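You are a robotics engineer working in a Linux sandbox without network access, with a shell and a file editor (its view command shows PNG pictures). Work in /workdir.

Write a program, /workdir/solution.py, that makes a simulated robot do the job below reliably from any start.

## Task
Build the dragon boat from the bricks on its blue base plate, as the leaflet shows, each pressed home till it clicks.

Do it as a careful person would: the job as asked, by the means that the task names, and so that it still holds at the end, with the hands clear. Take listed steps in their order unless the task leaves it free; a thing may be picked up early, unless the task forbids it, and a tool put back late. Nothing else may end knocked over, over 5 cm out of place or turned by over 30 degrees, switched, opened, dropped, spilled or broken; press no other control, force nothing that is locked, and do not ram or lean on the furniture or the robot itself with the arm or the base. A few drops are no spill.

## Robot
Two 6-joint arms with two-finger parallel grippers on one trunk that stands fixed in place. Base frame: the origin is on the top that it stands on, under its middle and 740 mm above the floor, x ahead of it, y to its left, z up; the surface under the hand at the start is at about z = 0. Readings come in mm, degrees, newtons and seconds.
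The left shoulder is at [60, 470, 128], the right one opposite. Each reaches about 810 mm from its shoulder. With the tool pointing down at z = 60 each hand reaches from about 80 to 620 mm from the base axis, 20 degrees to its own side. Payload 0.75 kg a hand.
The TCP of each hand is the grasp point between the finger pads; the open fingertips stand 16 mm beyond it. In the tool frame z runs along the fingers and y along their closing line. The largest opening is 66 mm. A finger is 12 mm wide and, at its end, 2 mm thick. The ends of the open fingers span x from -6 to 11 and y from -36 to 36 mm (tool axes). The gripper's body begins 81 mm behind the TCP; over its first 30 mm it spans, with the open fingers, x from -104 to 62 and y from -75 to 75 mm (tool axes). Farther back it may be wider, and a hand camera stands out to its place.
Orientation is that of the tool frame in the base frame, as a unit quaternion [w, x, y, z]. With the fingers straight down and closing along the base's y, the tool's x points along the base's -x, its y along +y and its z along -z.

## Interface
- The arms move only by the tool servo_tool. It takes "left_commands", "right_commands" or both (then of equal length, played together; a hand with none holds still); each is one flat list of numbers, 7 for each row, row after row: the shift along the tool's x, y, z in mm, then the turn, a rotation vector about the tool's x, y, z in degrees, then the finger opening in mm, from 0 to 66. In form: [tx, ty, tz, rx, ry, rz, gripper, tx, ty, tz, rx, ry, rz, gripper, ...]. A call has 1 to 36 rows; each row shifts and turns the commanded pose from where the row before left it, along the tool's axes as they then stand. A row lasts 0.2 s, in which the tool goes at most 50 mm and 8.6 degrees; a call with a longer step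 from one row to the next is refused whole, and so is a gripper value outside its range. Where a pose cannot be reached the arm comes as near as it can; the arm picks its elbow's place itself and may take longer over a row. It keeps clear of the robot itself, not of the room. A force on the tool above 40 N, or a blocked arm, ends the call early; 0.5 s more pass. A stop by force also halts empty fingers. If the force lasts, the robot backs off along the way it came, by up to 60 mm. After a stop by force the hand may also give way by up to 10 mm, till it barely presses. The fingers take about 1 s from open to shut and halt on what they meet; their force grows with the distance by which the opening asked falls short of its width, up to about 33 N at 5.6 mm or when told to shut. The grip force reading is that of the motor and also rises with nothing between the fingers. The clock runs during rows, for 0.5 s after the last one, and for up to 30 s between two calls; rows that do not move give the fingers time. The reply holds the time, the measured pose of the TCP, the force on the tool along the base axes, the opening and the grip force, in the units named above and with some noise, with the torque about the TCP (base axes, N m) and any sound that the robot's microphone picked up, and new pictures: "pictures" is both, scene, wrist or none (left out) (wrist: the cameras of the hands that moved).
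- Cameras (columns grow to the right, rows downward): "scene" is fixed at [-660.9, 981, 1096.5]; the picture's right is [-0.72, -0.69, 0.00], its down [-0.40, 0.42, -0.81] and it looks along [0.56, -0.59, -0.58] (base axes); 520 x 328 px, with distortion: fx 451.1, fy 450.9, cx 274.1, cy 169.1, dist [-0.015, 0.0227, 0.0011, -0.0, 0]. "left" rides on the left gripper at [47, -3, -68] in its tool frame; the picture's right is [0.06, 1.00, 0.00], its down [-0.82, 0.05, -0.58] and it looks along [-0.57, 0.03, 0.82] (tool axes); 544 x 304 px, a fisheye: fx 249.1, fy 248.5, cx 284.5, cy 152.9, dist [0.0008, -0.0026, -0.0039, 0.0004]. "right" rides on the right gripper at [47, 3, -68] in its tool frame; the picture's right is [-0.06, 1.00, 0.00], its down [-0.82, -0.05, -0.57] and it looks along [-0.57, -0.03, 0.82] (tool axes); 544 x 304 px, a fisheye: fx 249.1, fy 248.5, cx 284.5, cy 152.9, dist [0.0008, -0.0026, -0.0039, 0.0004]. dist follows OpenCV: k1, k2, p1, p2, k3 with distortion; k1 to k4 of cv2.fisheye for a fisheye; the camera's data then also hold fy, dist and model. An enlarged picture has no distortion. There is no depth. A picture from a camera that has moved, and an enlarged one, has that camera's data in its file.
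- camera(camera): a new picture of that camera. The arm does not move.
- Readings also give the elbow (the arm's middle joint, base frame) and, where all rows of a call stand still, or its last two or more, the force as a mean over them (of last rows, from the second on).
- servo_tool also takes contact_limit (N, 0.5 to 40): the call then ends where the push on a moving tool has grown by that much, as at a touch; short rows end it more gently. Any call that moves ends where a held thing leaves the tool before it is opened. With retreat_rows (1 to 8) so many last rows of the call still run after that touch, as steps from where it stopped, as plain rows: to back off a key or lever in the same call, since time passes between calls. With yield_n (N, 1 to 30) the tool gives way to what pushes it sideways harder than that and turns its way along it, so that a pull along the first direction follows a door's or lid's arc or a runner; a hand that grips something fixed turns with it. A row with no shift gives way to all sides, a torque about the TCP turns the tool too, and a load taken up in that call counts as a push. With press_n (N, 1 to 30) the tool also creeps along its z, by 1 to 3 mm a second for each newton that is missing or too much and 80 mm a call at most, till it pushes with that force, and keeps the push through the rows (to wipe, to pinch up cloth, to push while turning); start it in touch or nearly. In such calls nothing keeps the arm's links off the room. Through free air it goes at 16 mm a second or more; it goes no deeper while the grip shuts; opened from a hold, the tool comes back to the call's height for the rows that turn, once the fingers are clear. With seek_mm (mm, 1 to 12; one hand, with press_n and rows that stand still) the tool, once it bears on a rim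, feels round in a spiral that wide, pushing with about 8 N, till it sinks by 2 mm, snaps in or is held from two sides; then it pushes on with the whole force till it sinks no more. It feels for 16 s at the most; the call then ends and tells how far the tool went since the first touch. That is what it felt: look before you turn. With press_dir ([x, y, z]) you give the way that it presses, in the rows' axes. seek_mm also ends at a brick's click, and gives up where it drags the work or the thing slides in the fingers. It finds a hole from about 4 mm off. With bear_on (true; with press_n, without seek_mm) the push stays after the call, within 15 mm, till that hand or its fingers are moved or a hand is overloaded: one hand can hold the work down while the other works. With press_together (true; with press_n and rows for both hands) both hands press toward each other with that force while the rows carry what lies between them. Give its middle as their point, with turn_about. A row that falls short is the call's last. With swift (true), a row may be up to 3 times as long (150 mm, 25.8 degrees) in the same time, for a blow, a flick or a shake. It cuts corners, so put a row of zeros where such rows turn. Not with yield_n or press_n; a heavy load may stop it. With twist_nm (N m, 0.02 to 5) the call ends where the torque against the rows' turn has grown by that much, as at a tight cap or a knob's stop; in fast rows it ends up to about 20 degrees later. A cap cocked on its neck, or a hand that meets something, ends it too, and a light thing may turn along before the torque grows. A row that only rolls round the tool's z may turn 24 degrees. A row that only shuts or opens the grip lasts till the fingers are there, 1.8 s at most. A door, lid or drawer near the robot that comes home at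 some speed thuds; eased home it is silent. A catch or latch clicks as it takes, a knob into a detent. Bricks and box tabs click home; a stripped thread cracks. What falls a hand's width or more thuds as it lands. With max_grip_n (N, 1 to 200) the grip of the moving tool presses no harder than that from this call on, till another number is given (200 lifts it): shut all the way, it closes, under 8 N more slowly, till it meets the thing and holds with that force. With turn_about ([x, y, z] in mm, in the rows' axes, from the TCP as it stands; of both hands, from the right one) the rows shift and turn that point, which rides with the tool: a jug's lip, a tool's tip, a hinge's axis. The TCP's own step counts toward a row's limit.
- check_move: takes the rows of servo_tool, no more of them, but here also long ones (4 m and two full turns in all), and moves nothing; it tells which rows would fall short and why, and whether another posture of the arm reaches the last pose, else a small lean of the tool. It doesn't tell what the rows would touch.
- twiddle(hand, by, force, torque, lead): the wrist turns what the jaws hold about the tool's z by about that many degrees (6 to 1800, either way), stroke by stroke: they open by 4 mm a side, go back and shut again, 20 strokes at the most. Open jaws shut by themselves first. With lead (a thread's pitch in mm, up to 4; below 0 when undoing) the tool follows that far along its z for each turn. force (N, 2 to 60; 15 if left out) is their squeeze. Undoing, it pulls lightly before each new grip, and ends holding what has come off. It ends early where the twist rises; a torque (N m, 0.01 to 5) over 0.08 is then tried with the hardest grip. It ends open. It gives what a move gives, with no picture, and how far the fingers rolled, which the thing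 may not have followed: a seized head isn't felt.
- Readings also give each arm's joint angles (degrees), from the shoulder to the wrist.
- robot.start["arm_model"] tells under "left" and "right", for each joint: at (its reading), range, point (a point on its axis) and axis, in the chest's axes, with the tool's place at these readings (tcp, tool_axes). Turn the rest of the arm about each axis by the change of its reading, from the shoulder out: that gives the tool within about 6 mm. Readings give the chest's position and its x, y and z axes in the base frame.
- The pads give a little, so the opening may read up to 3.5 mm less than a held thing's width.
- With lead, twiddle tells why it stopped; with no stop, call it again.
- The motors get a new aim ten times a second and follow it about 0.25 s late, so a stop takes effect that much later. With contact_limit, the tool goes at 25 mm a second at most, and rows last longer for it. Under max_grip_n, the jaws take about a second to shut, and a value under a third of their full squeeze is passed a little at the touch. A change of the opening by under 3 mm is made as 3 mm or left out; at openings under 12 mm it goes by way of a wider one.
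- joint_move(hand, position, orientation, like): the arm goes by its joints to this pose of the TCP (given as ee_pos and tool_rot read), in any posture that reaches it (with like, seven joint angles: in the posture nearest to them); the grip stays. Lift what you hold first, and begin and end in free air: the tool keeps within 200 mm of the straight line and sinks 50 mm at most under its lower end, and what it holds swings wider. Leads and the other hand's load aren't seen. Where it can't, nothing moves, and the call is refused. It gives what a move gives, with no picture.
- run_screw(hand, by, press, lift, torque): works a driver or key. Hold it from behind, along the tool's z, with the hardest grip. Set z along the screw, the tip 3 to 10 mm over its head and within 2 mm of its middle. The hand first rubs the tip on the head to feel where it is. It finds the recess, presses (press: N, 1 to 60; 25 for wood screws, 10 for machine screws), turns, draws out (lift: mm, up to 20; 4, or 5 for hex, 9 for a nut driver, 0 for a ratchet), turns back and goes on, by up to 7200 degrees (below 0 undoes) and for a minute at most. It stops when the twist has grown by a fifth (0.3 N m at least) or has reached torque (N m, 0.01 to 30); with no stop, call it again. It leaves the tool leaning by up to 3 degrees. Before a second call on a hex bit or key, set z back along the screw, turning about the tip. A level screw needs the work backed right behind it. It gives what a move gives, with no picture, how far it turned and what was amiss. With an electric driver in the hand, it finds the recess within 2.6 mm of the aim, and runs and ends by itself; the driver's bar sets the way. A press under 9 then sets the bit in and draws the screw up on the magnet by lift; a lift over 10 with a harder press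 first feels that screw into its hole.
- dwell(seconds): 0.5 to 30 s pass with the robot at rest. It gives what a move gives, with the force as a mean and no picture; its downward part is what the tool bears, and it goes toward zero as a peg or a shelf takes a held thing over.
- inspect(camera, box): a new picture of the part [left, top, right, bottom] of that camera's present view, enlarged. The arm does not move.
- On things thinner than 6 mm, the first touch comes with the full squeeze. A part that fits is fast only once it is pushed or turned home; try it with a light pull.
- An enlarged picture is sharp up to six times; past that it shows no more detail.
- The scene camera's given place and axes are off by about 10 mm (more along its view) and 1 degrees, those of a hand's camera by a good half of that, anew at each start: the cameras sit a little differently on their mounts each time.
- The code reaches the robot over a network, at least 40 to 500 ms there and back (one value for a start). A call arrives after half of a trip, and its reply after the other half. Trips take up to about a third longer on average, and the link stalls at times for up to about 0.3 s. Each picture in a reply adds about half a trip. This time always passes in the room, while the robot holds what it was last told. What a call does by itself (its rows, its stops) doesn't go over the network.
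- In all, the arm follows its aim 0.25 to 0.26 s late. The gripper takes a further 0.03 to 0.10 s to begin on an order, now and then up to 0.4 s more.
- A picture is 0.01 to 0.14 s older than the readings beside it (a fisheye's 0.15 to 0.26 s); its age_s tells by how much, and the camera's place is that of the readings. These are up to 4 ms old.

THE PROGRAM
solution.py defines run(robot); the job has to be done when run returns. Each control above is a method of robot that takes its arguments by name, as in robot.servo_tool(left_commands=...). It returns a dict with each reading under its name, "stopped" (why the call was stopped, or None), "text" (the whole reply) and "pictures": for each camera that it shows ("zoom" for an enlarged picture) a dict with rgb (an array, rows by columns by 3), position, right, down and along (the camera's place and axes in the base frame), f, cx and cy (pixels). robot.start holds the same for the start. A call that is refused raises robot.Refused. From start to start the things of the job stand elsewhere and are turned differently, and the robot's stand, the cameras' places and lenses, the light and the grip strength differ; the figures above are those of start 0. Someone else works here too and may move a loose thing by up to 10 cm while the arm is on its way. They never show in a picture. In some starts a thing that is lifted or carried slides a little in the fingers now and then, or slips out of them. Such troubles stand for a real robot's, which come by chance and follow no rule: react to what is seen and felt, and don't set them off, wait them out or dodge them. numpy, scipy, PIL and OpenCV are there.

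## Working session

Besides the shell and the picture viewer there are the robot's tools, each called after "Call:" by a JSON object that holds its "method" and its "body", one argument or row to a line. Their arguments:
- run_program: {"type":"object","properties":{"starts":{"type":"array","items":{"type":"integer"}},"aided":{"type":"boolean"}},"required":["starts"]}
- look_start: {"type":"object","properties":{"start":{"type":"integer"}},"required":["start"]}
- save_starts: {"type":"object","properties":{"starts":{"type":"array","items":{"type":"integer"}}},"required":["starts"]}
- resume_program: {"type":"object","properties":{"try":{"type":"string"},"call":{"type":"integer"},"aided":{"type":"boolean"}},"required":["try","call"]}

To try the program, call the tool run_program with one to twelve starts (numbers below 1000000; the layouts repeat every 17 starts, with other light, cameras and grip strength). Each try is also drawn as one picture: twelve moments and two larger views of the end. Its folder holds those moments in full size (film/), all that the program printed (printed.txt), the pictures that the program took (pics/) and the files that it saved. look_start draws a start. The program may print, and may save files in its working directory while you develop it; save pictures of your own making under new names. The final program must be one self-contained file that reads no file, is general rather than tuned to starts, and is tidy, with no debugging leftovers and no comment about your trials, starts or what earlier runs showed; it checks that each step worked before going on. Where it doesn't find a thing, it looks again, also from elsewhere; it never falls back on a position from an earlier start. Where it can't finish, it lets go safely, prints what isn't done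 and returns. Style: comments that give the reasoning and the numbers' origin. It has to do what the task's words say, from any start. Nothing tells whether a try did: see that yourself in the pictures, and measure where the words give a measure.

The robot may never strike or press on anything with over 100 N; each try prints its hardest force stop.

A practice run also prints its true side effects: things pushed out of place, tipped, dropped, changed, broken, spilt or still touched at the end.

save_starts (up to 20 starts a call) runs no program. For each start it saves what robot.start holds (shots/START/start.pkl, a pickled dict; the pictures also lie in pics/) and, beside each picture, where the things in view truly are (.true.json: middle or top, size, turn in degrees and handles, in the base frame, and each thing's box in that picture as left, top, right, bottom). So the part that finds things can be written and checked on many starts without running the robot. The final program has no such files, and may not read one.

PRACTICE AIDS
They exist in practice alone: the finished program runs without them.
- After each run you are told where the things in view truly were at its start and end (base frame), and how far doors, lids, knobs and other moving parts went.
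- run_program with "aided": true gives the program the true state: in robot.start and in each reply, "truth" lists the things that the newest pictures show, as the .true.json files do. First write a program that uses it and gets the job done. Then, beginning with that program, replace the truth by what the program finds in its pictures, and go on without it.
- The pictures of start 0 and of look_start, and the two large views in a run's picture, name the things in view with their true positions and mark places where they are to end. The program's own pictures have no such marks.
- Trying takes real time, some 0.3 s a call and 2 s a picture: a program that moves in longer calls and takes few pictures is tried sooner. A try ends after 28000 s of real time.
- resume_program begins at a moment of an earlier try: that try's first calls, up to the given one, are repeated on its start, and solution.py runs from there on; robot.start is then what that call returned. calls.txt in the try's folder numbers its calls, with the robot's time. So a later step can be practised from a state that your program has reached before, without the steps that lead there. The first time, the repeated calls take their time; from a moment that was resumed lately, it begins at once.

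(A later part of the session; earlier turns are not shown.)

```bash
cd /workdir; cat dev/src/60_sc* dev/src/70_plan*
```

```text
# ---------------------------------------------------------------- the scene
MAT_HALF = np.array([160.0, 380.0])     # half the mat's depth and width, from pictures


def inside(T, half, points):
    """How far (mm) points lie inside the rectangle of that half size about T; negative outside."""
    return (half - np.abs(apply(inverse(T), points)[..., :2])).min(-1)


def like(T, kind, other):
    """Of the poses in which a part looks as it does at T, the one turned most like `other`."""
    return max((T @ turn(z=a) for a in kind.turns), key=lambda X: X[:3, 0] @ other[:3, 0])


def find_mat(pictures):
    """The pose of the mat-sized rectangle that takes in most grey and least else."""
    cell, found = 4, []
    grid = np.mgrid[0:700:cell, -600:600:cell, MAT:MAT + 1].reshape(3, 700 // cell, -1).transpose(1, 2, 0)
    greys = [has_colour(picture.rgb, 'grey').astype(np.float32) * 2 - 1 for picture in pictures]
    for yaw in np.arange(-4, 4.1, 0.5):     # the robot stands nearly square to the table
        votes, looks = 0, 1e-3
        for picture, grey in zip(pictures, greys):
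            points = apply(inverse(picture.eye) @ turn(z=yaw), grid)
            shown = picture.shows(points)
            votes, looks = votes + shown * picture.sample(grey, picture.project(points)), looks + shown
        size = tuple(int(2 * half / cell) + 1 for half in MAT_HALF[::-1])
        share = cv2.blur(votes / looks, size, borderType=cv2.BORDER_CONSTANT)
        found.append((share.max(), turn(z=yaw) @ shift(*grid.reshape(-1, 3)[share.argmax()])))
    return max(found, key=lambda entry: entry[0])[1]


class Scene:
    """What is where, as last seen. `built` and `todo` list kinds with their poses on the plate;
    `lost` is where a brick last was that has gone missing since the last search."""

    def __init__(self):
        self.plate = self.mat = self.lost = None
        self.loose, self.built, self.todo = [], [], leaflet_slots()
        self.boat, self.bricks = Shape().add(BASE, np.eye(4)), Shape()

    def add_built(self, part):
        self.loose.remove(part)
        self.built.append(self.todo.pop(0))
        self.boat.add(*self.built[-1])
        self.bricks.add(*self.built[-1])

    def add_loose(self, new):
        if self.bricks.holds(apply(inverse(self.plate), new.middle)):
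            return
        self.loose = [part for part in self.loose if not part.clashes(new)] + [new]
        # One more than the leaflet needs means that the one seen longest ago has been moved.
        for part in self.of_kind(new.kind)[:-self.wanted(new.kind)]:
            self.loose.remove(part)

    def fit_on_boat(self, picture, kind, T):
        """Fits a brick about a pose on the plate, by the edges that the bricks round it leave in view."""
        shape = copy.copy(kind)
        shape.solids = kind.solids + Shape().add(self.bricks, inverse(T)).solids
        T, quality = fit_in_place(picture, shape, self.plate @ T, (2,) * 6)
        return inverse(self.plate) @ T, quality

    def lose(self, part):
        self.loose.remove(part)
        self.lost = part.middle

    def of_kind(self, kind):
        return [part for part in self.loose if part.kind is kind]

    def wanted(self, kind):
        return sum(other is kind for other, _ in self.todo)

    def alike(self, kind):
        """A kind, and then the others of its colour that are still wanted."""
        return [kind] + [other for other in KINDS
                         if other is not kind and other.colour == kind.colour and self.wanted(other)]

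    def slot_for(self, kind):
        return next(slot for other, slot in self.todo if other is kind)

    def missing(self):
        return [kind for kind in KINDS if len(self.of_kind(kind)) < self.wanted(kind)]

    def over_plate(self, point, margin=0):
        return inside(self.plate, BASE.half, point) > -margin

    def ground(self, points):
        """The height of the mat or the table under points."""
        return MAT * (inside(self.mat, MAT_HALF, points) > 0)

    def may_lie(self, part):
        """Whether a part is neither under the table, nor higher than another brick or the boat can bear it."""
        lowest = apply(part.T, part.kind.extremes)[:, 2].min()
        return lowest > -8 and (lowest < MAT + 30 or self.over_plate(part.middle, 10))

    def parts(self, skip=None):
        """Every part with its pose; `skip` is a loose one, or the boat, to be left out."""
        parts = [(part.kind, part.T) for part in self.loose if part is not skip]
        if self.plate is not None and skip is not self.boat:
            parts += [(BASE, self.plate)] + [(kind, self.plate @ slot) for kind, slot in self.built]
        return parts

    def obstacles(self, skip, spare):
        """Boxes round all that a hand must keep off, as (poses of their middles, half sizes).
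        Those round the bricks of the boat are `spare` mm larger all round."""
        boxes = [(np.eye(4), [50, 50, 1000])]      # the robot's mast
        if self.mat is not None:
            # The leaflet's board stands 12 mm behind the mat and leans back by 30 degrees.
            boxes.append((self.mat @ shift(MAT_HALF[0] + 12, 0, 0) @ turn(y=30) @ shift(x=50), [50, 320, 330]))
        for kind, T in self.parts(skip):
            half = np.array([*kind.half, (kind.height + STUD_H) / 2])
            aboard = spare and kind is not BASE and self.over_plate(T[:3, 3])
            boxes.append((T @ shift(z=half[2]), half + spare * aboard))
        return np.array([T for T, _ in boxes]), np.array([half for _, half in boxes], float)

    def room(self, poses, points, skip=None, spare=0):
        """For each pose, how near (mm) the points riding on it come to any obstacle; negative inside one."""
        boxes, halves = self.obstacles(skip, spare)
        rooms = []
        for T in poses:
            gaps = np.abs((apply(T, points) - boxes[:, None, :3, 3]) @ boxes[:, :3, :3]) - halves[:, None]
            rooms.append((norm(np.maximum(gaps, 0)) + np.minimum(gaps.max(2), 0)).min())
        return np.array(rooms)

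    def note_bricks(self, picture, level=0):
        """Brings the upright loose bricks up to date from a picture: those on the mat, or at that level on the boat."""
        kinds = [kind for kind in KINDS if self.wanted(kind)]
        found = recognise(picture, kinds, MAT + level, apply(self.plate, self.boat.studs))
        for kind, T, quality in sorted(found, key=lambda entry: entry[2]):
            part = Part(kind, T)
            # A poor sighting is better than none, but does not replace an earlier one.
            if (not level or self.over_plate(T[:3, 3])) and (quality > 0.65 or not any(map(part.clashes, self.loose))):
                self.add_loose(part)

    def clues(self, picture, kind, skip=None):
        """What may belong to a brick of that kind and to no known part: edges, pixels of its colour,
        and the pixels that are clear of other bricks."""
        bricks, plate = np.zeros((2, *picture.free.shape), bool)
        for other, T in self.parts(skip):
            # Grown by 9 pixels, some 5 mm, for what two looks may differ by.
            known = plate if other is BASE else bricks
            known |= grown(outline_mask(picture, other, T), 9) & has_colour(picture.rgb, other.colour)
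        # The hollow of a brick that lies on its back is too dark to show its colour.
        colour = binary_fill_holes(has_colour(picture.rgb, kind.colour)) & ~bricks & ~plate
        solid = ~grown(~colour, 2)      # without glints and thin fringes
        return edge_map(picture) * grown(solid, 4), colour, ~grown(bricks, 3)

    def find_strays(self, picture, kind):
        """Yields the unknown bricks of that kind's colour that seem to show in any attitude, with their quality."""
        edges, colour, clear = self.clues(picture, kind)
        pixels = strays(edges * clear, kind, picture.f / (picture.eye[2, 3] - MAT))
        # The leaflet, just behind the mat, has pictures of bricks.
        pixels = pixels[apply(inverse(self.mat), picture.on_level(pixels, MAT + 10))[:, 0] < MAT_HALF[0] + 15]
        for pixel in pixels[:6]:
            points = [picture.on_level([pixel], MAT + height)[0] for height in (10, 35, 60, 90)]
            points = points[:1] + [point for point in points[1:] if self.over_plate(point, 10)]
            stray, quality = match_anyhow(picture, self.alike(kind), edges, colour, points)
            if stray and self.may_lie(stray) and not any(map(stray.clashes, self.loose)):
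                yield stray, quality

    def find_again(self, picture, part):
        """What lies about where a part was seen, in any attitude and of any kind of its colour; None if nothing."""
        kinds = self.alike(part.kind)
        for kind, T, quality in recognise(picture, kinds, part.T[2, 3], apply(self.plate, self.boat.studs)):
            if quality > (0.7 if kind is part.kind else 0.8) and part.clashes(Part(kind, T)):
                return Part(kind, T)
        edges, colour, _ = self.clues(picture, part.kind, part)
        found, _ = match_anyhow(picture, kinds, edges, colour, [part.middle], part.T)
        return found if found and self.may_lie(found) else None

    def blue_match(self, picture, plate, pixels, blue):
        """How well the pixels that are blue agree with the plate lying at that pose (0 to 1)."""
        points = apply(inverse(plate), picture.on_level(pixels, plate[2, 3] + PLATE_H))
        bare = inside(np.eye(4), BASE.half, points) > 0
        bare[bare] = ~self.bricks.hides(points[bare], apply(inverse(plate), picture.eye[:3, 3]))
        return (bare & blue).sum() / max((bare | blue).sum(), 1)

    def grid_guess(self, picture):
        """A level pose near the plate's last one that lines up with the blue studs now in view."""
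        marks = stud_marks(picture, self.plate[2, 3] + BASE.studs[0, 2])
        marks = marks[has_colour(np.median(rim_colours(picture, marks), 1), 'blue')] if len(marks) else marks
        level = flat(*self.plate[:3, 3], heading(self.plate))
        spots = apply(inverse(level), marks) @ [1, 1j, 0]
        steps = (spots[:, None] - spots).ravel()
        # Fourth powers make the steps to all four neighbours point the same way.
        twist = np.angle((steps[np.abs(np.abs(steps) - PITCH) < 2] ** 4).sum(), deg=True) / 4
        level = level @ turn(z=twist)
        phases = np.exp(2j * np.pi * (apply(inverse(level), marks)[:, :2] / PITCH - 0.5)).sum(0)
        return level @ shift(*np.angle(phases) / (2 * np.pi) * PITCH)

    def plate_guesses(self, picture):
        if not self.built:
            for _, T, _ in recognise(picture, [BASE]):
                yield like(T, BASE, turn(z=-90) if self.plate is None else self.plate)
        if self.plate is not None:
            yield self.plate
            yield self.grid_guess(picture)

    def note_boat(self, picture):
        """Brings the plate's pose up to date from a picture. Returns whether the picture shows it."""
        picture = copy.copy(picture)
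        for part in self.loose:
            picture.cover(apply(inverse(picture.eye) @ part.T, part.kind.extremes))
        pixels = np.argwhere(picture.free[::8, ::8])[:, ::-1] * 8
        blue = has_colour(picture.rgb[pixels[:, 1], pixels[:, 0]], 'blue')
        unmoved = None
        for T in self.plate_guesses(picture):
            # The studs fit just as well a whole pitch off; the blue outline tells which place is right.
            for _ in range(12):
                T, quality = fit_in_place(picture, self.boat, T, (5, 5, 5, 3, 3, 3))
                if unmoved is None and quality > 0.75 and self.plate is not None and off_by(T, self.plate) < 6:
                    unmoved = T
                tries = [T] + [T @ shift(*PITCH * np.array(way)) for way in SIDEWAYS]
                match = [self.blue_match(picture, X, pixels, blue) for X in tries]
                # With the plate's ends out of view all match alike, so it takes more to leave where it last lay.
                if max(match) < match[0] + (0.05 if T is unmoved else 0.01):
                    break
                T = tries[np.argmax(match)]
            if quality > 0.6 and match[0] > 0.7 and blue.sum() > 60:
                self.plate = T
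                return True
        # Close to a tall boat little blue shows, and that in shadow; but then its bricks leave no doubt.
        if unmoved is not None and self.built:
            self.plate = unmoved
        return self.plate is not None and self.plate is unmoved


# ---------------------------------------------------------------- planning
NEAR = 70       # a brick this near to another may be in the fingers' way
ABOVE = 30      # height from which a brick is lined up: its underside clears a neighbour's studs (23.6)


def grip_at(point, yaw=0, tilt=0):
    """The tool's pose in a part's frame: the fingertips at that point, leaning about their closing line."""
    return flat(*point, yaw) @ DOWN @ turn(y=tilt) @ shift(*-TIP)


def tilt_of(G):
    """How far a tool leans about its closing line; positive with the camera's side up."""
    return np.degrees(np.arctan2(G[2, 0], -G[2, 2]))


def grip_point(kind):
    """Where the fingertips hold a brick: over the middle of what will bear it, and above the studs beside
    its place. Only the thin oars have to be taken a little lower than those studs' tops."""
    return np.array([-PITCH / 2 if kind.columns == 3 else 0, 0, 3.7 if kind is BROWN else 7])


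def width_in(kind, grip):
    """A part's size along the closing line."""
    return np.ptp(kind.extremes @ grip[:3, 1])


def quarters(T):
    """How many quarter turns a part is from standing upright."""
    return round(lean(T) / 90)


def fit_to_press(kind, grip):
    """Whether a brick so held can be pressed home: upright, across its rows and near the right point."""
    off = np.abs(apply(grip, TIP) - grip_point(kind))
    return lean(grip) > 172 and abs(grip[1, 1]) > 0.97 and off[0] < 6 and off[2] < (2 if kind is BROWN else 5)


def can_work(arm, G):
    """Whether the arm reaches a tool pose and the way in to it."""
    return arm.reaches(G) and arm.reaches(G @ shift(z=-45))


def can_press(arm, kind, grip, place):
    """With its elbow bent by less than 55 degrees an arm wobbles up and down too much to feel for studs."""
    return (fit_to_press(kind, grip) and can_work(arm, place @ grip)
            and arm.backward(place @ grip)[2] - arm.offsets[2] > 55)


def serves(arm, kind, place):
    """Whether an arm could press a brick home at that place, given the right grip."""
    return any(can_press(arm, kind, grip_at(grip_point(kind), yaw), place) for yaw in (0, 180))


def opening_for(scene, G, width, part=None):
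    """The widest opening, 3 to 8 mm a side, that leaves the hand clear of other things, and the room left."""
    # A loose brick may be brushed, but a touch on the boat can lever a joint open.
    spare = 0 if part and scene.over_plate(part.middle) else 6
    for opening in np.minimum(width + np.array([16, 12, 9, 6]), 66):
        room = scene.room([G @ shift(z=-back) for back in (0, 15, 30)], hand_points(opening), part, spare).min()
        if room > 2.5:
            break
    # A brick may be seen up to 5 mm too low, and the hand that follows it is then no lower in truth.
    points = apply(G, hand_points(opening))
    return opening, min(room, (points[:, 2] - scene.ground(points)).min() + 5)


def letting_go(kind, grip):
    """How to set a part so held on a level surface, so that it ends as near upright as the hand's bulk allows.

    Returns its pose as the fingers open and once it has settled, with the fingertips over the origin,
    and how far its middle sinks in between.
    """
    tilts = tilt_of(grip) + np.arange(0, 360, 2)
    ups = np.array([np.sin(np.radians(tilts)), 0 * tilts, -np.cos(np.radians(tilts))])    # in the tool frame
    body, hand = shift(*-TIP) @ inverse(grip), hand_points(width_in(kind, grip) + 8) - TIP
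    floors = (apply(body, kind.extremes) @ ups).min(0)
    heights = apply(body, [0, 0, 0.6 * kind.height]) @ ups - floors     # being hollow, it is top-heavy

    def resting(end):
        """It rolls downhill, and on over any ridge within 12 degrees, such as its studs' rims."""
        while (lower := min((end, *range(end - 6, end + 7)), key=lambda n: heights[n % len(tilts)])) != end:
            end = lower
        return end % len(tilts)

    options = []
    # The hand has to stay above the surface even if it leans 3 degrees (0.05) more than meant.
    for start in np.flatnonzero((hand @ ups + 0.05 * hand[:, 2:] > np.minimum(floors, -1)).all(0)):
        end = resting(start)
        chancy = not resting(start - 3) == end == resting(start + 3)      # near a tipping point
        options.append((chancy, round(abs(wrap(2 * end)) / 90), heights[start] - heights[end], start, end))
    _, _, fall, *ends = min(options)
    return *(shift(z=-floors[n]) @ DOWN @ turn(y=tilts[n]) @ body for n in ends), fall


class Hold:
    """A way for an arm to take a part. `T` is the part's pose, turned as the grip has it."""

    def __init__(self, arm, part, T, grip):
        self.arm, self.part, self.T, self.grip = arm, part, T, grip

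    def detours(self, place):
        """How often the brick must at least be put down again before it can be pressed home at that place:
        once for a better grip, twice if this arm cannot press there. Righting it does not count."""
        kind = self.part.kind
        if quarters(self.T):
            return int(quarters(letting_go(kind, self.grip)[1]) >= quarters(self.T))
        return 0 if can_press(self.arm, kind, self.grip, place) else 1 if serves(self.arm, kind, place) else 2


def grips(kind, T):
    """Yields ways to grip a part that lies at T, in its own frame.

    An upright one is taken from above; a leaning hand reaches farther, and a crosswise one or one near its end
    may fit where the other does not. A toppled one is taken along a level line across it, about which the
    hand can then turn it: the hand may lean by 50 degrees toward its camera and by 38 toward its housing.
    """
    toppled, end = quarters(T) > 0, kind.half[0] - PITCH
    yaws = np.arange(0, 360, 90) + (toppled and kind.form == 'round') * np.degrees(np.arctan2(T[2, 1], T[2, 0]))
    for yaw, along in [(yaw, 0) for yaw in yaws] + [(0, end), (180, end)] * (kind.columns > 3):
        point = grip_point(kind) + [along, 0, 0]
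        if toppled:
            point[2] = kind.height / 2
        if yaw % 180:
            # Crosswise, a pad would slip off a sloping face: such a brick is taken by its low end.
            point = [0, 0, SLOPE_LIP / 2 - 0.5 if kind.form == 'slope' else point[2]]
        square = T @ grip_at(point, yaw)
        if lean(T) < 15:
            yield from (grip_at(point, yaw, tilt) for tilt in (0, 15, -15, 30, -30))
        elif abs(square[2, 1]) < 0.7:
            yield from (grip_at(point, yaw, tilt - tilt_of(square)) for tilt in (0, 20, 30, 38, -25, -40, -50))


def holds(arms, part):
    """Yields the ways to take a brick that are within reach."""
    for T in (part.T @ turn(z=angle) for angle in part.kind.turns):
        for grip in grips(part.kind, T):
            if width_in(part.kind, grip) < (64 if quarters(T) else 56):
                yield from (Hold(arm, part, T, grip) for arm in arms if can_work(arm, T @ grip))


def choose_hold(scene, arms, parts, berth):
    """The best way to take one of the parts, given where the plate is to lie; None if there is none."""
    options = []
    for hold in (hold for part in parts for hold in holds(arms, part)):
        arm, kind, G = hold.arm, hold.part.kind, hold.T @ hold.grip
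        room, place = opening_for(scene, G, width_in(kind, hold.grip), hold.part)[1], berth @ scene.slot_for(kind)
        detours = hold.detours(place)
        # In rising order of weight: little wrist roll and lean, the brick and its place near the arm, a grip
        # at its middle, room for the fingers, two full walls, no need to pass it on; for a toppled one a short
        # fall, and headway.
        cost = (abs(arm.backward(G)[5]) / 50 + (180 - lean(G)) / 5 + norm(G[:3, 3] - arm.shoulder) / 100
                + 10 * max(0, 2.5 - room) + 20 * (kind.form == 'slope') * abs(hold.grip[0, 1])
                + (0, 110, 130)[detours] + norm(apply(hold.grip, TIP)[:2]) / 4)
        if quarters(hold.T):
            release, settled, fall = letting_go(kind, hold.grip)
            cost += (180 - lean(release @ hold.grip)) / 3 + 6 * min(fall, 15) + 100 * quarters(settled)
        elif not detours:
            cost += norm(place[:3, 3] - arm.shoulder) / 10
        if room > -3:
            options.append((cost, hold))
    return min(options, key=lambda option: option[0])[1] if options else None


def lies_well(scene, plate, margin):
    """Whether the plate lies level with the mat under the boat's whole keel and that far round it."""
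    keel = apply(plate, [[x, 0, 0] for x in (-6 * PITCH, 6 * PITCH)])
    return lean(plate) < 2.5 and inside(scene.mat, MAT_HALF, keel).min() > margin


def in_the_way(scene, plate):
    """The loose bricks that are within 6 mm of the plate's outline, were it to lie there."""
    return [part for part in scene.loose
            if inside(plate, BASE.half, apply(part.T, part.kind.outline[::3])).max() > -6]


def choose_berth(scene, arms):
    """Where the plate is to lie: where it is, if no press can tip it there and all its places are in reach.
    Else near there, square between the arms, with few bricks to be cleared."""
    # The keel is a pitch wide to either side, and a plate that is still bare will creep by some 12 mm.
    if lies_well(scene, scene.plate, PITCH + 12 * (not scene.built)) and all(
            any(serves(arm, kind, scene.plate @ slot) for arm in arms) for kind, slot in scene.todo):
        return scene.plate
    options = []
    for x, y, yaw in itertools.product(range(180, 290, 5), range(-120, 121, 10), range(-115, -64, 5)):
        T = flat(x, y, MAT, yaw)
        if lies_well(scene, T, PITCH + 20):
            options.append((norm(T[:2, 3] - scene.plate[:2, 3]) + 2 * abs(y) + 1.5 * abs(yaw + 90), T))
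    options.sort(key=lambda option: option[0])
    _, berth = min(options[:600], key=lambda option: option[0] + 60 * len(in_the_way(scene, option[1])))
    return like(berth, BASE, scene.plate)


def choose_boat_grip(scene, arms, berth):
    """An arm, a grip on the plate and the opening that passes round it: by four rows of its middle studs
    while it is bare, later by a brick near its middle."""
    ways = [(slot @ grip_at(grip_point(kind), yaw), 42) for kind, slot in scene.built for yaw in (0, 180)
            if kind is not BROWN] or [(grip_at((0, 0, PLATE_H + 0.8), yaw), 61) for yaw in range(0, 360, 90)]
    options = []
    for arm, (grip, opening) in itertools.product(arms, ways):
        ends = ((scene.plate @ grip, None if scene.built else scene.boat), (berth @ grip, scene.boat))
        if all(can_work(arm, G) and scene.room([G], hand_points(opening), skip)[0] > 2 for G, skip in ends):
            cost = abs(arm.backward(berth @ grip)[5]) + norm(scene.plate[:3, 3] - arm.shoulder) + 5 * norm(grip[:2, 3])
            options.append((cost, arm, grip, opening))
    return min(options, key=lambda option: option[0])[1:] if options else None


def free_spots(scene, arm, near, berth):
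    """Yields the load's poses, as it is let go and once it has settled, at free spots on the mat that the arm
    can reach; those nearest to a point first."""
    kind, grip = arm.load.kind, inverse(arm.load.T)
    release, settled, _ = letting_go(kind, grip)
    x, y = np.mgrid[-MAT_HALF[0]:MAT_HALF[0]:10, -MAT_HALF[1]:MAT_HALF[1]:10]
    points = apply(scene.mat, np.c_[x.ravel(), y.ravel(), 0 * x.ravel()])
    points = points[scene.room([shift(*point) for point in points], [[0, 0, 3]]) > kind.half.min() + 6]
    if kind is not scene.todo[0][0]:
        # It is being cleared out of the way, perhaps that of the fingers to the next brick.
        for part in scene.of_kind(scene.todo[0][0]):
            points = points[norm(points - part.middle) > NEAR + 10]
    outline, hand = apply(settled, kind.outline[::2]), hand_points(width_in(kind, grip) + 8)
    # One that is let go leaning may tumble on, so it is kept farther from the boat.
    gap = 12 + 30 * (lean(release) > 10)
    for point, yaw in itertools.product(points[np.argsort(norm(points - near))], range(0, 360, 30)):
        T = flat(*point, yaw)
        G = T @ release @ grip
        if (inside(scene.mat, MAT_HALF, apply(T, outline)).min() > 4 and can_work(arm, G)
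                and inside(berth, BASE.half, apply(T, outline)).max() < -gap and scene.room([T], outline)[0] > 6
                and scene.room([G, G @ shift(z=-ABOVE)], hand, spare=6).min() > 4):
            yield T @ release, T @ settled


def choose_spot(scene, arms, arm, berth):
    """Where to put down the arm's load: where it can be taken up again with the fewest detours, even if it ends
    8 mm farther from the taking arm than meant. The plate lies, or is to lie, at `berth`."""
    kind = arm.load.kind
    place = berth @ scene.slot_for(kind)
    best, fewest = None, 3
    for spot in itertools.islice(free_spots(scene, arm, (2 * place[:3, 3] + arm.tool[:3, 3]) / 3, berth), 0, 2500, 5):
        best = best or spot
        for hold in holds(arms, Part(kind, spot[1])):
            G, detours = hold.T @ hold.grip, hold.detours(place)
            if (detours < fewest and can_work(hold.arm, shift(*8 * unit(G[:3, 3] - hold.arm.shoulder)) @ G)
                    and opening_for(scene, G, width_in(kind, hold.grip))[1] > 2.5):
                best, fewest = spot, detours
        if not fewest:
            break
    return best
```

```bash
cd /workdir; head -290 dev/src/80_b*
```

```text
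# ---------------------------------------------------------------- building
# Looks that cover the mat and its surroundings; each takes in about 300 mm.
SURVEY = [np.array([x, side * y, MAT]) for side in (1, -1)
          for x, y in ((190, 70), (190, 210), (230, 350), (400, 350), (400, 210), (400, 70))]
# (distance, yaw, tilt) of the looks at the plate that tell the arms' errors: they work every joint.
CALIBRATION_VIEWS = ((270, 0, (0, 0)), (230, 60, (0, 0)), (230, -60, (0, 0)), (230, 0, (18, 0)), (230, 0, (-18, 0)),
                     (240, 20, (0, -20)), (230, -20, (0, 15)), (240, 120, (0, -10)), (240, -120, (0, -10)))
# Resting on the studs, a brick is STUD_H above its place. Within about 0.5 mm of it, their rounded tops let it
# drop by 0.9 mm: below this height it has caught.
CAUGHT = 3.6
# Where it is slid to, in two rounds (mm along and across the boat): its place as seen, then all round that.
FEELING = (((0, 0), (-0.9, 0)), ((0, 0.8), (0.9, 0), (0, -0.8), (-0.9, 0)))


class Unfinished(Exception):
    """The job cannot be carried on."""


def offset(T, slot):
    """How far a pose on the plate is from a slot: along the boat, across it and up."""
    return T[:3, 3] - slot[:3, 3]


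def has_caught(T, slot):
    off = offset(T, slot)
    return off[2] < CAUGHT and norm(off[:2]) < 0.8


class Builder:
    def __init__(self, robot):
        self.scene, self.link = Scene(), Link(robot)
        self.arms = [Arm(self.link, 'left'), Arm(self.link, 'right')]
        self.fast = 0       # the link's count of clicks when the last brick had been built in
        self.well_calibrated = False

    # ------------------------------------------------------------ getting about

    def go(self, arm, goal, with_boat=False):
        """Moves to a pose, as low as leaves 12 mm between the hand, its load and all that is known."""
        scene, points = self.scene, hand_points(max(arm.grip, arm.opening))
        if arm.load:
            points = np.vstack([points, apply(arm.load.T, arm.load.kind.outline[::3])])
        if with_boat:
            points = np.vstack([points, apply(inverse(arm.tool) @ scene.plate, BASE.outline[::3])])
        routes = []
        for swerve, height in itertools.product((False, True), np.arange(min(arm.tool[2, 3], goal[2, 3]), 330, 8)):
            route = [shift(z=max(0, height - T[2, 3])) @ T for T in (arm.tool, goal)]
            if swerve:      # to where the hand has room to turn, between the mast and the leaflet
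                route[1:1] = [shift(x=np.clip(T[0, 3], 210, 330) - T[0, 3]) @ T for T in route]
            poses = route[:1] + [T for leg in zip(route, route[1:]) for T in arm.line(*leg, 80)]
            room = scene.room(poses, points, scene.boat if with_boat else None).min()
            routes.append((round(min(room, 12)) - 5 * sum(not arm.reaches(T, 0) for T in poses), route))
            if routes[-1][0] == 12:
                break
        for T in max(routes, key=lambda entry: entry[0])[1] + [goal]:
            if off_by(arm.tool, T) > 3:
                arm.move(T, 60 if with_boat else 150)

    def park(self, arm):
        home = flat(260, 340 * arm.sign, 220, 0) @ DOWN
        if off_by(arm.tool, home) > 40:
            self.go(arm, home)

    def travel(self, arm, goal):
        """Only one arm is over the work at a time."""
        self.park(next(other for other in self.arms if other is not arm))
        self.go(arm, goal)

    def nearest(self, point):
        return min(self.arms, key=lambda arm: (not arm.load, norm(point - arm.shoulder)))

    # ------------------------------------------------------------ looking

    def look_at(self, arm, target, distance=260, yaw=0, tilt=(0, 0)):
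        """A wide picture of the target, or None if the arm has no safe pose for it."""
        for T in arm.viewpoints(target, distance, yaw, tilt):
            if arm.reaches(T) and T[2, 3] > 90 and self.scene.room([T], hand_points(66))[0] > 20:
                self.travel(arm, T)
                return arm.look(WIDE)
        return None

    def find_boat(self):
        """Looks for the plate where it last was, then all over the mat, following any blue that shows."""
        scene = self.scene
        for target in ([] if scene.plate is None else [scene.plate[:3, 3]]) + SURVEY:
            for _ in range(2):
                picture = self.look_at(self.nearest(target), target, 290)
                if picture is None:
                    break
                if scene.note_boat(picture):
                    return picture
                blue = np.argwhere(has_colour(picture.rgb, 'blue') & (picture.free > 0))[:, ::-1]
                if len(blue) < 2000:
                    break
                target = np.median(picture.on_level(blue, MAT), 0)
                if scene.plate is not None:
                    scene.plate = pose(scene.plate[:3, :3], target)
        raise Unfinished('the base plate is not to be found')

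    def calibrate(self):
        """Works out each camera's mount from its fingers, and the joints' errors from looks at the plate."""
        for arm in self.arms:
            self.park(arm)
            for distance in (230, 180, 280, 200):
                self.look_at(arm, SURVEY[1] * [1.5, arm.sign, 1], distance)
                if find_fingers(arm):
                    break
            else:
                raise Unfinished(f'the {arm.side} camera does not show its fingers')
        self.find_boat()
        sightings, worst = [], 0
        for arm, view in itertools.product(self.arms, CALIBRATION_VIEWS):
            picture = self.look_at(arm, self.scene.plate[:3, 3], *view)
            if picture and self.scene.note_boat(picture):
                sightings.append((arm, arm.joints, inverse(picture.eye) @ self.scene.plate))
                self.scene.plate, worst = solve_arms(self.arms, [sightings])
            elif picture:
                self.find_boat()
        self.well_calibrated = all(sum(seer is arm for seer, _, _ in sightings) >= 6 for arm in self.arms)
        if worst > 3:
            # The plate was moved between two of the looks, or one of them misled: find out which.
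            groupings = ([[sightings[:n], sightings[n:]] for n in range(1, len(sightings))]
                         + [[sightings[:n] + sightings[n + 1:]] for n in range(len(sightings))])
            solve_arms(self.arms, min(groupings, key=lambda series: solve_arms(self.arms, series)[1]))
            self.find_boat()

    def survey(self):
        pictures = []
        for target in SURVEY[::-1]:
            picture = self.look_at(self.nearest(target), target)
            if picture:
                self.scene.note_bricks(picture)
                pictures.append(picture)
        self.scene.mat = find_mat(pictures)
        for picture in pictures:
            self.note_strays(picture)

    def note_strays(self, picture):
        """Takes a second, slanting look at whatever in a picture may be a missing brick that does not stand
        upright. It looks at the studs or at the hollow, whichever is higher, for seen edge-on the two are easily
        confused; where they are equally high, it looks away from the shoulder."""
        scene = self.scene
        for kind in scene.missing():
            for stray, quality in scene.find_strays(picture, kind):
                arm, axis = self.nearest(stray.middle), stray.T[:3, 2]
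                outward = arm.outward(stray.middle)
                axis = axis * np.sign(axis @ turn(z=outward)[:3, :3] @ [0.2, 0, -1])
                yaw = wrap(np.degrees(np.arctan2(axis[1], axis[0])) - outward)
                second = (self.look_at(arm, stray.middle, 200, yaw, (0, -25))
                          or self.look_at(arm, stray.middle, 200, yaw / 2))
                found = second and scene.find_again(second, stray)
                if found or quality > 0.85:
                    scene.add_loose(found or stray)
                if kind not in scene.missing():
                    break

    def search(self):
        """Looks for missing bricks: first round where one was lost, then everywhere."""
        scene, targets = self.scene, SURVEY
        if scene.lost is not None:
            lost, scene.lost = np.r_[scene.lost[:2], MAT], None
            targets = [lost] + sorted([lost + 70 * np.array(way) for way in SIDEWAYS] + SURVEY,
                                      key=lambda target: (self.nearest(target) is not self.nearest(lost),
                                                          norm(target - lost)))
        # Light glares on a brick from one side only, so a second round looks from another.
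        for yaw, target in itertools.product((0, 50), targets):
            picture = self.look_at(self.nearest(target), target, 290 if scene.over_plate(target, 40) else 260, yaw)
            if picture:
                if scene.over_plate(target, 60) and scene.note_boat(picture):
                    scene.note_bricks(picture, scene.todo[0][1][2, 3])
                scene.note_bricks(picture)
                self.note_strays(picture)
            if not scene.missing():
                return

    def watch_boat(self, arm):
        """A close picture that shows the boat where it was."""
        before, picture = self.scene.plate, arm.look(CLOSE)
        if not self.scene.note_boat(picture) or off_by(self.scene.plate, before) > 12:
            raise Mishap('the boat is not where it was seen')
        return picture

    def watch(self, arm):
        """The load's pose on the plate. One picture shows both, so the arm's errors drop out."""
        self.watch_boat(arm)
        if arm.load.doubts:
            raise Mishap(f'the {arm.load.kind.name} does not show in the fingers')
        return inverse(self.scene.plate) @ arm.held

    # ------------------------------------------------------------ handling

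    def take(self, parts, berth):
        """Closes in on the handiest of the parts, looking again at each stage, and grips and lifts it."""
        scene = self.scene
        neighbours = [other for other in scene.loose if any(norm(other.middle - part.middle) < NEAR for part in parts)]
        hold = choose_hold(scene, self.arms, parts, berth) or choose_hold(scene, self.arms, neighbours, berth)
        if hold is None:
            scene.lose(parts[0])
            raise Mishap(f'the {parts[0].kind.name} cannot be reached where it was seen')
        arm, part, T, grip, kind = hold.arm, hold.part, hold.T, hold.grip, hold.part.kind
        width = width_in(kind, grip)
        arm.grip = 66
        self.travel(arm, T @ grip @ shift(z=-45))
        picture = arm.look(CLOSE)
        found = scene.find_again(picture, part)
        if found:
            if found.kind is not kind or off_by(like(found.T, kind, T), T) > 20:
                scene.loose.remove(part)
                scene.add_loose(found)
                raise Mishap(f'the {kind.name} looks otherwise from close by')
            T = like(found.T, kind, T)
        arm.grip = opening_for(scene, T @ grip, width, part)[0]
        for height in (45, 24, 0):
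            # The tighter the opening, the truer the aim has to be.
            within = min(1.5, (arm.grip - width) / 2 - 0.5)
            for _ in range(4):
                if height < 45:
                    arm.move(T @ grip @ shift(z=-height), 60, within=0.7 * within)
                    picture = arm.look(CLOSE)
                T, quality = fit_in_place(picture, kind, T, (3,) * 6)
                if quality < 0.55:
                    scene.lose(part)
                    raise Mishap(f'the {kind.name} is not where it was seen')
                part.T, miss = T, off_by(arm.tool, T @ grip @ shift(z=-height))
                if height == 45 or miss < within:
                    break
            else:
                if miss > 4:
                    raise Mishap(f'the fingers do not get down to the {kind.name}')
        # Closing centres the part and squares it to the pads; the rest of its offset stays.
        rest = six(inverse(arm.tool) @ T @ grip) * [1, 0, 1, 0, 1, kind.form == 'round']
        opening = arm.grip
        arm.set_grip(0)
        if abs(arm.opening + PADS - width) > 3.5:
            arm.set_grip(opening)
            raise Mishap(f'the fingers did not close properly on the {kind.name}')
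        scene.loose.remove(part)
        arm.load = Part(kind, nudge(rest) @ inverse(grip))
        arm.move(shift(z=ABOVE) @ arm.tool, 80)
        arm.look(CLOSE)

    def let_go(self, arm, play, T):
        """Opens by that much more than the load is wide and draws clear. The load is expected to stay at T."""
        part, arm.load = Part(arm.load.kind, T), None
        self.scene.loose.append(part)
        arm.set_grip(min(arm.opening + PADS + play, 66))
        arm.move(arm.tool @ shift(z=-ABOVE), 60)
        return part

    def put_down(self, arm, berth):
        scene, kind = self.scene, arm.load.kind
        spot = choose_spot(scene, self.arms, arm, berth)
        if spot is None:
            raise Unfinished(f'there is no room to put down the {kind.name}')
        release, settled = spot
        self.travel(arm, shift(z=ABOVE) @ release @ inverse(arm.load.T))
        scene.note_bricks(arm.look(CLOSE))
        if scene.room([settled], kind.outline)[0] < 2:
            raise Mishap(f'something lies where the {kind.name} was to be put down')
        arm.move(shift(z=-1.5) @ release @ inverse(arm.load.T), 50)
        self.let_go(arm, 8, settled)
        scene.note_bricks(arm.look(CLOSE))

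    def carry_boat(self, berth):
        """Lifts the plate, with whatever is built on it, and lays it at the berth."""
        scene = self.scene
        choice = choose_boat_grip(scene, self.arms, berth)
        if choice is None:
            raise Unfinished('the base plate lies where it can neither be built on nor be moved')
        arm, grip, opening = choice
        arm.grip = opening
        self.travel(arm, scene.plate @ grip @ shift(z=-45))
        self.watch_boat(arm)
        for height in (10, 10, 0, 0):
            arm.move(scene.plate @ grip @ shift(z=-height), 60, within=0.8)
            self.watch_boat(arm)
        arm.set_grip(0)
        try:
            if arm.opening < opening - 15:
                raise Mishap('the fingers did not close properly on the boat')
            held = inverse(arm.tool) @ scene.plate
            arm.move(shift(z=12) @ arm.tool, 40)
            scene.plate = arm.tool @ held
            self.go(arm, shift(z=12) @ berth @ inverse(held), with_boat=True)
            arm.move(berth @ inverse(held), 40)
            scene.plate = berth
        finally:
            arm.set_grip(opening + 1)
```

```bash
cd /workdir; tail -n +291 dev/src/80_b*; cat dev/src/90_run.py; cat dev/debug.py dev/exp/full.py
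```

```text
        arm.move(shift(z=45) @ arm.tool, 60)
        self.find_boat()
        if not scene.built:
            scene.plate = like(scene.plate, BASE, turn(z=-90))
            if not self.well_calibrated:
                # It lay too far from one arm for most of the looks. Now both can take them: begin afresh.
                scene.mat, scene.loose = None, []

    # ------------------------------------------------------------ pressing home

    def line_up(self, arm, place):
        """Brings the load to a pose on the plate by eye. Returns whether it has caught on its studs instead,
        as it may if it slides down in the fingers; lifting it again would then lift the boat."""
        for _ in range(4):
            arm.move(self.scene.plate @ place @ inverse(arm.load.T), 60, within=1.3)
            T = self.watch(arm)
            if has_caught(T, self.scene.todo[0][1]):
                return True
            if not fit_to_press(arm.load.kind, inverse(arm.load.T)):
                raise Mishap(f'the {arm.load.kind.name} has slid in the fingers')
            if off_by(T, place) < 1.8:
                break
        if off_by(T, place) > 5:
            raise Mishap(f'the {arm.load.kind.name} does not line up with its place')
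        return False

    def slide(self, arm, slot, spot, low):
        """Slides the load on the studs to a spot near its place, going by the joints' readings.
        Returns whether it dropped below the height `low` on the way, or stuck fast."""
        plate, trail = self.scene.plate, []
        for number in range(6):
            T = inverse(plate) @ arm.held
            off = offset(T, slot)
            way, trail = spot - off[:2], trail[-3:] + [off]
            if off[2] < low and norm(off[:2]) < 1.3 or number > 2 and np.ptp(trail, axis=0)[:2].max() < 0.35:
                return True
            if norm(way) < 0.3 or number == 5:
                return False
            # Friction holds it back by about a millimetre, and going a little too far does no harm.
            way += (0.5 if number else 1.0) * unit(way)
            arm.rub(plate[:2, :2] @ way, wrap(heading(slot) - heading(T)), afresh=number == 0)

    def find_studs(self, arm, slot, start):
        """Sets the load on the studs at `start`, and slides it till it drops. Returns whether it seems to have."""
        arm.touch_down(self.scene.plate @ shift(z=STUD_H) @ start @ inverse(arm.load.T))
        for number in range(len(FEELING) + 1):
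            T = self.watch(arm)
            off = offset(T, slot)
            if has_caught(T, slot) or number == len(FEELING) or norm(off[:2]) > 5:
                return has_caught(T, slot)
            # If it is still high, it hardly touches. In free air a newton would take it about a millimetre lower.
            arm.bear(arm.thrust + 2 * number + np.clip(off[2] - STUD_H, 0, 3))
            low = min(offset(inverse(self.scene.plate) @ arm.held, slot)[2] - 0.4, CAUGHT)
            if any(self.slide(arm, slot, np.sign(off[0]) * np.array(spot), low) for spot in FEELING[number]):
                return True

    def drive_home(self, arm, slot):
        """Pushes ever harder till the load clicks, and any joint under it that has popped.
        Returns False if it still stands on top of the studs."""
        def height():
            return offset(inverse(self.scene.plate) @ arm.held, slot)[2]

        def has_sunk():
            # Studs that have not caught give by 0.4 mm at most. No mishap is raised here: lifting a brick
            # that is half way home would lift the boat.
            self.scene.note_boat(arm.look(CLOSE))
            return height() < max(start - 0.55, 2.0)

        start, due, force = height(), max(self.link.fast, len(self.scene.built)) + 1, 14
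        while not arm.push(self.scene.plate @ slot @ inverse(arm.load.T), force) and self.link.fast < due:
            more = min(6, 38 - norm(arm.force), 44 - force)     # a reading of 40 N would stop the arm
            if more < 1.5 or force > 25 and not has_sunk():
                break
            force += more
        return self.link.fast >= due or has_sunk()

    def press_home(self, arm):
        scene = self.scene
        kind, slot = scene.todo[0]
        # The brick lands a little toward the head, so that its drop can be felt against the height it had
        # there. That also keeps it from rubbing down a neighbour and shoving the light plate about. But the
        # orange ones stand on their towers' rear edges, where a drag to the rear could lever a joint open.
        beside = scene.bricks.holds([apply(slot, kind.corners)[:, 0].min() - 2, 0, slot[2, 3] + kind.height / 2])
        start = shift(x=2.0 if beside else -1.5 if kind is ORANGE else 1.5) @ slot
        self.travel(arm, shift(z=ABOVE) @ scene.plate @ start @ inverse(arm.load.T))
        self.watch(arm)
        if beside:
            self.line_up(arm, shift(z=ABOVE - 3) @ start)
        for _ in range(4):
            caught = self.line_up(arm, shift(z=STUD_H + 3) @ start) or self.find_studs(arm, slot, start)
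            home = caught and self.drive_home(arm, slot)
            arm.ease()
            if home:
                if kind is BROWN:
                    # Beside an oar the fingers stand between studs, and could prise the bricks there loose.
                    # So they open only a little, and the boat is lifted to drop clear of them as they do.
                    arm.move(shift(z=4) @ arm.tool, 20)
                return self.confirm(self.let_go(arm, 1.8 if kind is BROWN else 12, scene.plate @ slot))
        raise Mishap(f'the {kind.name} does not find its studs')

    def hover(self, spot, height, opening):
        """Brings the handiest pair of fingertips over a pose on the plate. Returns the arm and its grip there."""
        plate = self.scene.plate
        arm, grip = min(((arm, spot @ grip_at((0, 0, 0), yaw)) for arm in self.arms for yaw in (0, 180)),
                        key=lambda way: (not can_work(way[0], plate @ way[1]), off_by(way[0].tool, plate @ way[1])))
        arm.grip = opening
        self.travel(arm, plate @ grip @ shift(z=-height))
        return arm, grip

    def tamp(self, kind, slot):
        """Presses a brick with a fingertip on each of a column's two studs: the first and the last column
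        that is borne from below, is bare, and has no tall neighbour."""
        def filled(x, z):
            return self.scene.boat.holds(apply(slot, [x, 0, z]))

        columns = sorted(x for x in kind.studs[:, 0] if filled(x, -2) and not filled(x, kind.height + 2)
                         and not any(filled(x + step, kind.height + 12) for step in (-PITCH, PITCH)))
        for x in {*columns[:1], *columns[-1:]}:
            arm, grip = self.hover(slot @ shift(x, 0, kind.height + STUD_H), 20, opening=PITCH - 3)
            for height in (20, 7):
                arm.move(self.scene.plate @ grip @ shift(z=-height), 60, within=1.0)
                self.watch_boat(arm)
            fast = self.link.fast
            for force in (10, 18, 26, 32):
                if arm.push(self.scene.plate @ grip, force) or self.link.fast > fast or norm(arm.force) > 32:
                    break
            arm.ease()
            arm.move(shift(z=20) @ arm.tool, 60)

    def mend(self):
        """Presses brick after brick, the latest first, till every joint that has popped has clicked again."""
        for kind, slot in self.scene.built[::-1]:
            if self.link.fast < len(self.scene.built):
                self.tamp(kind, slot)

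    def confirm(self, part):
        """Checks that a brick that lies at its place is level with it and has clicked; if not, presses it again."""
        scene = self.scene
        kind, slot = scene.todo[0]
        for tamped in range(3):
            arm, _ = self.hover(slot @ shift(*grip_point(kind)), ABOVE, opening=44)
            seen = like(inverse(scene.plate) @ part.T, kind, slot)
            picture = self.watch_boat(arm)
            T, quality = max((scene.fit_on_boat(picture, kind, X) for X in (slot, seen)), key=lambda entry: entry[1])
            if quality < 0.45:
                scene.lose(part)
                raise Mishap(f'the {kind.name} does not show at its place')
            part.T, off = scene.plate @ T, offset(T, slot)
            # The picture tells the height to a millimetre at worst; a brick that has only caught is 3 mm high.
            if norm(off[:2]) < 2 and (off[2] < 2 if self.link.fast > self.fast else off[2] < 1.2 and tamped):
                scene.add_built(part)
                if self.link.fast <= self.fast:
                    self.mend()
                self.fast = self.link.fast
                return None
            if off[2] > 2.5 and (tamped or norm(off[:2]) > 1):
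                return self.take([part], scene.plate)
            if tamped < 2:
                self.tamp(kind, slot)
        raise Mishap(f'the {kind.name} does not go home')

    # ------------------------------------------------------------ the job

    def step(self):
        """Does the one thing that is due next, going by what is held and where things were last seen."""
        scene = self.scene
        kind, slot = scene.todo[0]
        berth = choose_berth(scene, self.arms)
        holder = next((arm for arm in self.arms if arm.load), None)
        placed = [part for part in scene.of_kind(kind)
                  if off_by(like(part.T, kind, scene.plate @ slot), scene.plate @ slot) < 8]
        # Bricks that have fallen on the plate, or that lie where it has to go, are cleared first.
        clutter = ([part for part in scene.loose if scene.over_plate(part.middle)]
                   or berth is not scene.plate and in_the_way(scene, berth))
        if holder:
            if (berth is scene.plate and not clutter and holder.load.kind is kind and holder.load.doubts < 3
                    and can_press(holder, kind, inverse(holder.load.T), berth @ slot)):
                self.press_home(holder)
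            else:
                self.put_down(holder, berth)
        elif scene.lost is not None or not scene.of_kind(kind):
            self.search()
            if not scene.of_kind(kind):
                raise Unfinished(f'no {kind.name} is to be found')
        elif placed:
            self.confirm(placed[0])
        elif clutter or berth is scene.plate:
            self.take(clutter or scene.of_kind(kind), berth)
        else:
            self.carry_boat(berth)

    def finish(self):
        """Sees to it that all joints have clicked, and takes a last look at the top of each tower."""
        scene = self.scene
        self.mend()
        tops = [(kind, slot) for kind, slot in scene.built if not any(map(scene.bricks.holds, apply(slot, kind.studs)))]
        picture = self.find_boat()
        for kind, slot in tops:
            T, quality = scene.fit_on_boat(picture, kind, slot)
            if quality < 0.45 or off_by(T, slot) > 4:
                raise Unfinished(f'the {kind.name} no longer shows at its place')
        if self.link.fast < len(scene.built):
            raise Unfinished('all bricks are in their places, but not all were heard to click')

    def recover(self):
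        """Draws clear after a mishap, and finds out what is still held and where the boat is."""
        for arm in self.arms:
            if arm.tool[2, 3] < 200:
                arm.back_off()
            if arm.load and arm.opening < 10:       # no brick is under 15 mm wide
                self.scene.lost, arm.load = arm.held[:3, 3], None
                arm.set_grip(66)
        self.find_boat()

    def build(self):
        scene, troubled, tries = self.scene, False, 0
        while True:
            # Righting a toppled brick, or clearing a berth for the plate, takes a dozen steps.
            done, tries = len(scene.built), tries + 1
            if tries > 24:
                raise Unfinished('too many tries have come to nothing')
            try:
                if troubled:
                    self.recover()
                troubled = False
                if scene.mat is None:
                    self.calibrate()
                    self.survey()
                elif scene.todo:
                    self.step()
                else:
                    return self.finish()
            except Mishap as mishap:
                print(f'Trying again: {mishap}.')
                troubled = True
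            tries *= len(scene.built) == done

    def withdraw(self):
        """Puts down what is held, and takes the hands clear."""
        for arm in self.arms:
            try:
                if arm.load:
                    self.put_down(arm, self.scene.plate)
                self.park(arm)
            except (Mishap, Unfinished) as reason:
                print(f'The {arm.side} hand stays where it is: {reason}.')


def run(robot):
    builder = Builder(robot)
    try:
        builder.build()
        print('The dragon boat is built.')
    except Unfinished as reason:
        print(f'Not finished: {reason}.')
        if builder.scene.todo:
            print('Still to be put on:', ', '.join(kind.name for kind, _ in builder.scene.todo) + '.')
    builder.withdraw()


# ---- development only
import pickle, time, os
np.set_printoptions(precision=1, suppress=True, linewidth=250)
LOG=open('log.txt','w'); B=[None]; CALLS=[0]; LAST=[{'clock':0}]; META={}; Q=[0,0]; NM=[0]
LIMIT=[20,2500,5]
def log(*a): print('%4d'%CALLS[0],*a,file=LOG,flush=True)
def hook(cls,name,before=None,after=None):
    f=getattr(cls,name) if cls else globals()[name]
    def g(*a,**k):
        if before: before(*a,**k)
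        try: r=f(*a,**k)
        except (Mishap,Unfinished) as e:
            if not hasattr(e,'logged'): e.logged=1; log('  !!',name,e)
            raise
        if after: after(r,*a,**k)
        return r
    setattr(cls,name,g) if cls else globals().__setitem__(name,g)
def extra(r): return [l[:170] for l in r['text'].split('\n') if l.startswith('heard')]+([r['stopped'][:150]] if r.get('stopped') else [])
def called(r,link,control,**k):
    if 'clock' in r: LAST[0]=r
    x=extra(r)
    if x: log('   send',control,'t%.0f'%LAST[0]['clock'],x)
hook(Link,'call',before=lambda *a,**k:CALLS.__setitem__(0,CALLS[0]+1),after=called)
hook(Builder,'__init__',after=lambda r,s,robot:B.__setitem__(0,s))
def keep(p,arm,box,**k):
    sc=B[0].scene; p.n=CALLS[0]
    cv2.imwrite('p%04d.jpg'%p.n,p.rgb[...,::-1],[1,96])
    META[p.n]=dict(f=p.f,c=p.centre,eye=p.eye,tool=arm.tool,mount=arm.mount,opening=arm.opening,side=arm.side,plate=sc.plate,built=len(sc.built),load=arm.load and (arm.load.kind.name,arm.load.T),loose=[(q.kind.name,q.T) for q in sc.loose],mat=sc.mat,offsets=arm.offsets)
hook(Arm,'look',after=keep)
_fit=fit
def fit(*a,**k):
    r=_fit(*a,**k); Q[0]=max(Q[0],r[1]); return r
hook(Arm,'track_load',before=lambda a,p:Q.__setitem__(0,0),after=lambda r,a,p:setattr(a,'q',Q[0]))
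_fip=fit_in_place
def fit_in_place(p,shape,T,spread,**o):
    r=_fip(p,shape,T,spread,**o); Q[1]=r[1]; return r
def inhand(arm):
    g=inverse(arm.load.T); return np.r_[apply(g,TIP)-grip_point(arm.load.kind),np.degrees(g[:2,2])]
def rel(arm):
    sc=B[0].scene; slot=sc.todo[0][1]; T=inverse(sc.plate)@arm.held; return np.r_[offset(T,slot),six(T@inverse(slot))[3:]]
def F(a): return LAST[0].get(a.side+'_wrist_force')
hook(Builder,'watch',after=lambda r,s,arm:log('    rel',rel(arm),'hand',inhand(arm),'q %.2f %.2f'%(arm.q,Q[1]),'plate',six(s.scene.plate)[[0,1,2,5]]))
hook(Scene,'add_built',before=lambda s,p:log('  BUILT',len(s.built)+1,six(inverse(s.plate@s.todo[0][1])@like(p.T,p.kind,s.plate@s.todo[0][1])),'fast',B[0].link.fast,'t%.0f'%LAST[0]['clock'],'%.2f'%Q[1]))
def chosen(h,*a):
    if h: log('take',h.arm.side,h.part.kind.name,h.T[:3,3],'studs',h.T[:3,2],'yaw %.0f'%heading(h.T),'tilt %.0f'%tilt_of(h.T@h.grip),'rel %.0f'%tilt_of(h.grip))
hook(None,'choose_hold',after=chosen)
def took(r,s,*a):
    for arm in s.arms:
        if arm.load: log('    held',inhand(arm),'q %.2f'%arm.q,'g',arm.opening)
hook(Builder,'take',after=took)
hook(Builder,'press_home',before=lambda s,a:log('press',a.side,a.load.kind.name))
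hook(Builder,'put_down',before=lambda s,a,b:log('put_down',a.side,a.load.kind.name))
hook(None,'choose_spot',after=lambda r,*a:r and log('   spot',r[0][:3,3],'lean %.0f -> %.0f'%(lean(r[0]),lean(r[1]))))
hook(Builder,'carry_boat',before=lambda s,b:log('carry_plate',six(s.scene.plate),six(b)),after=lambda r,s,b:log('  plate',six(s.scene.plate)))
hook(Builder,'calibrate',after=lambda r,s:log('calibrated',six(s.scene.plate),[a.offsets for a in s.arms]))
hook(Builder,'survey',after=lambda r,s:log('survey',len(s.scene.loose),'missing',[k.name for k in s.scene.missing()]))
hook(Builder,'search',before=lambda s:log('search',[k.name for k in s.scene.missing()],s.scene.lost),after=lambda r,s:log('  searched',[k.name for k in s.scene.missing()]))
hook(Scene,'find_again',after=lambda r,s,p,part:log('  again',part.kind.name,part.middle,part.T[:3,2],'->',r and (r.kind.name,r.middle,r.T[:3,2])) if not r or r.kind is not part.kind or off_by(like(r.T,r.kind,part.T),part.T)>10 or quarters(r.T) else 0)
hook(Builder,'find_boat',after=lambda r,s:log('find_boat',six(s.scene.plate)))
hook(Builder,'tamp',before=lambda s,k,slot:log('tamp',k.name))
hook(Builder,'recover',before=lambda s:NM.__setitem__(0,NM[0]+1))
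def brake(s):
    if os.path.exists('/workdir/STOP') or NM[0]>LIMIT[2] or len(s.scene.built)>=LIMIT[0] or LAST[0]['clock']>LIMIT[1]: raise Unfinished('stopped for development')
hook(Builder,'step',before=brake)
def relq(a): return rel(a)[[0,1,2,5]] if a.load else ''
hook(Arm,'rub',after=lambda r,a,w,y,afresh:log('   rub','*' if afresh else ' ',(inverse(B[0].scene.plate)[:2,:2]@w),'->',relq(a),'lead',(a.aim-a.joints)[3:],'F',a.force))
hook(Arm,'touch_down',after=lambda r,a,g:log('   touch','F',F(a)))
hook(Arm,'bear',after=lambda r,a,f:log('   bear %.1f'%f,relq(a),a.force))
hook(Arm,'push',after=lambda r,a,g,f:log('   push %.0f'%f,'F',F(a),relq(a),'fast',a.link.fast,'t%.0f'%LAST[0]['clock']))
_run=run
def run(robot):
    t=time.process_time()
    try: _run(robot)
    finally: pickle.dump(META,open('meta.pkl','wb')); log('cpu %.0f'%(time.process_time()-t),'t%.0f'%LAST[0]['clock'])
LIMIT[:]=[21,4000,16]
```

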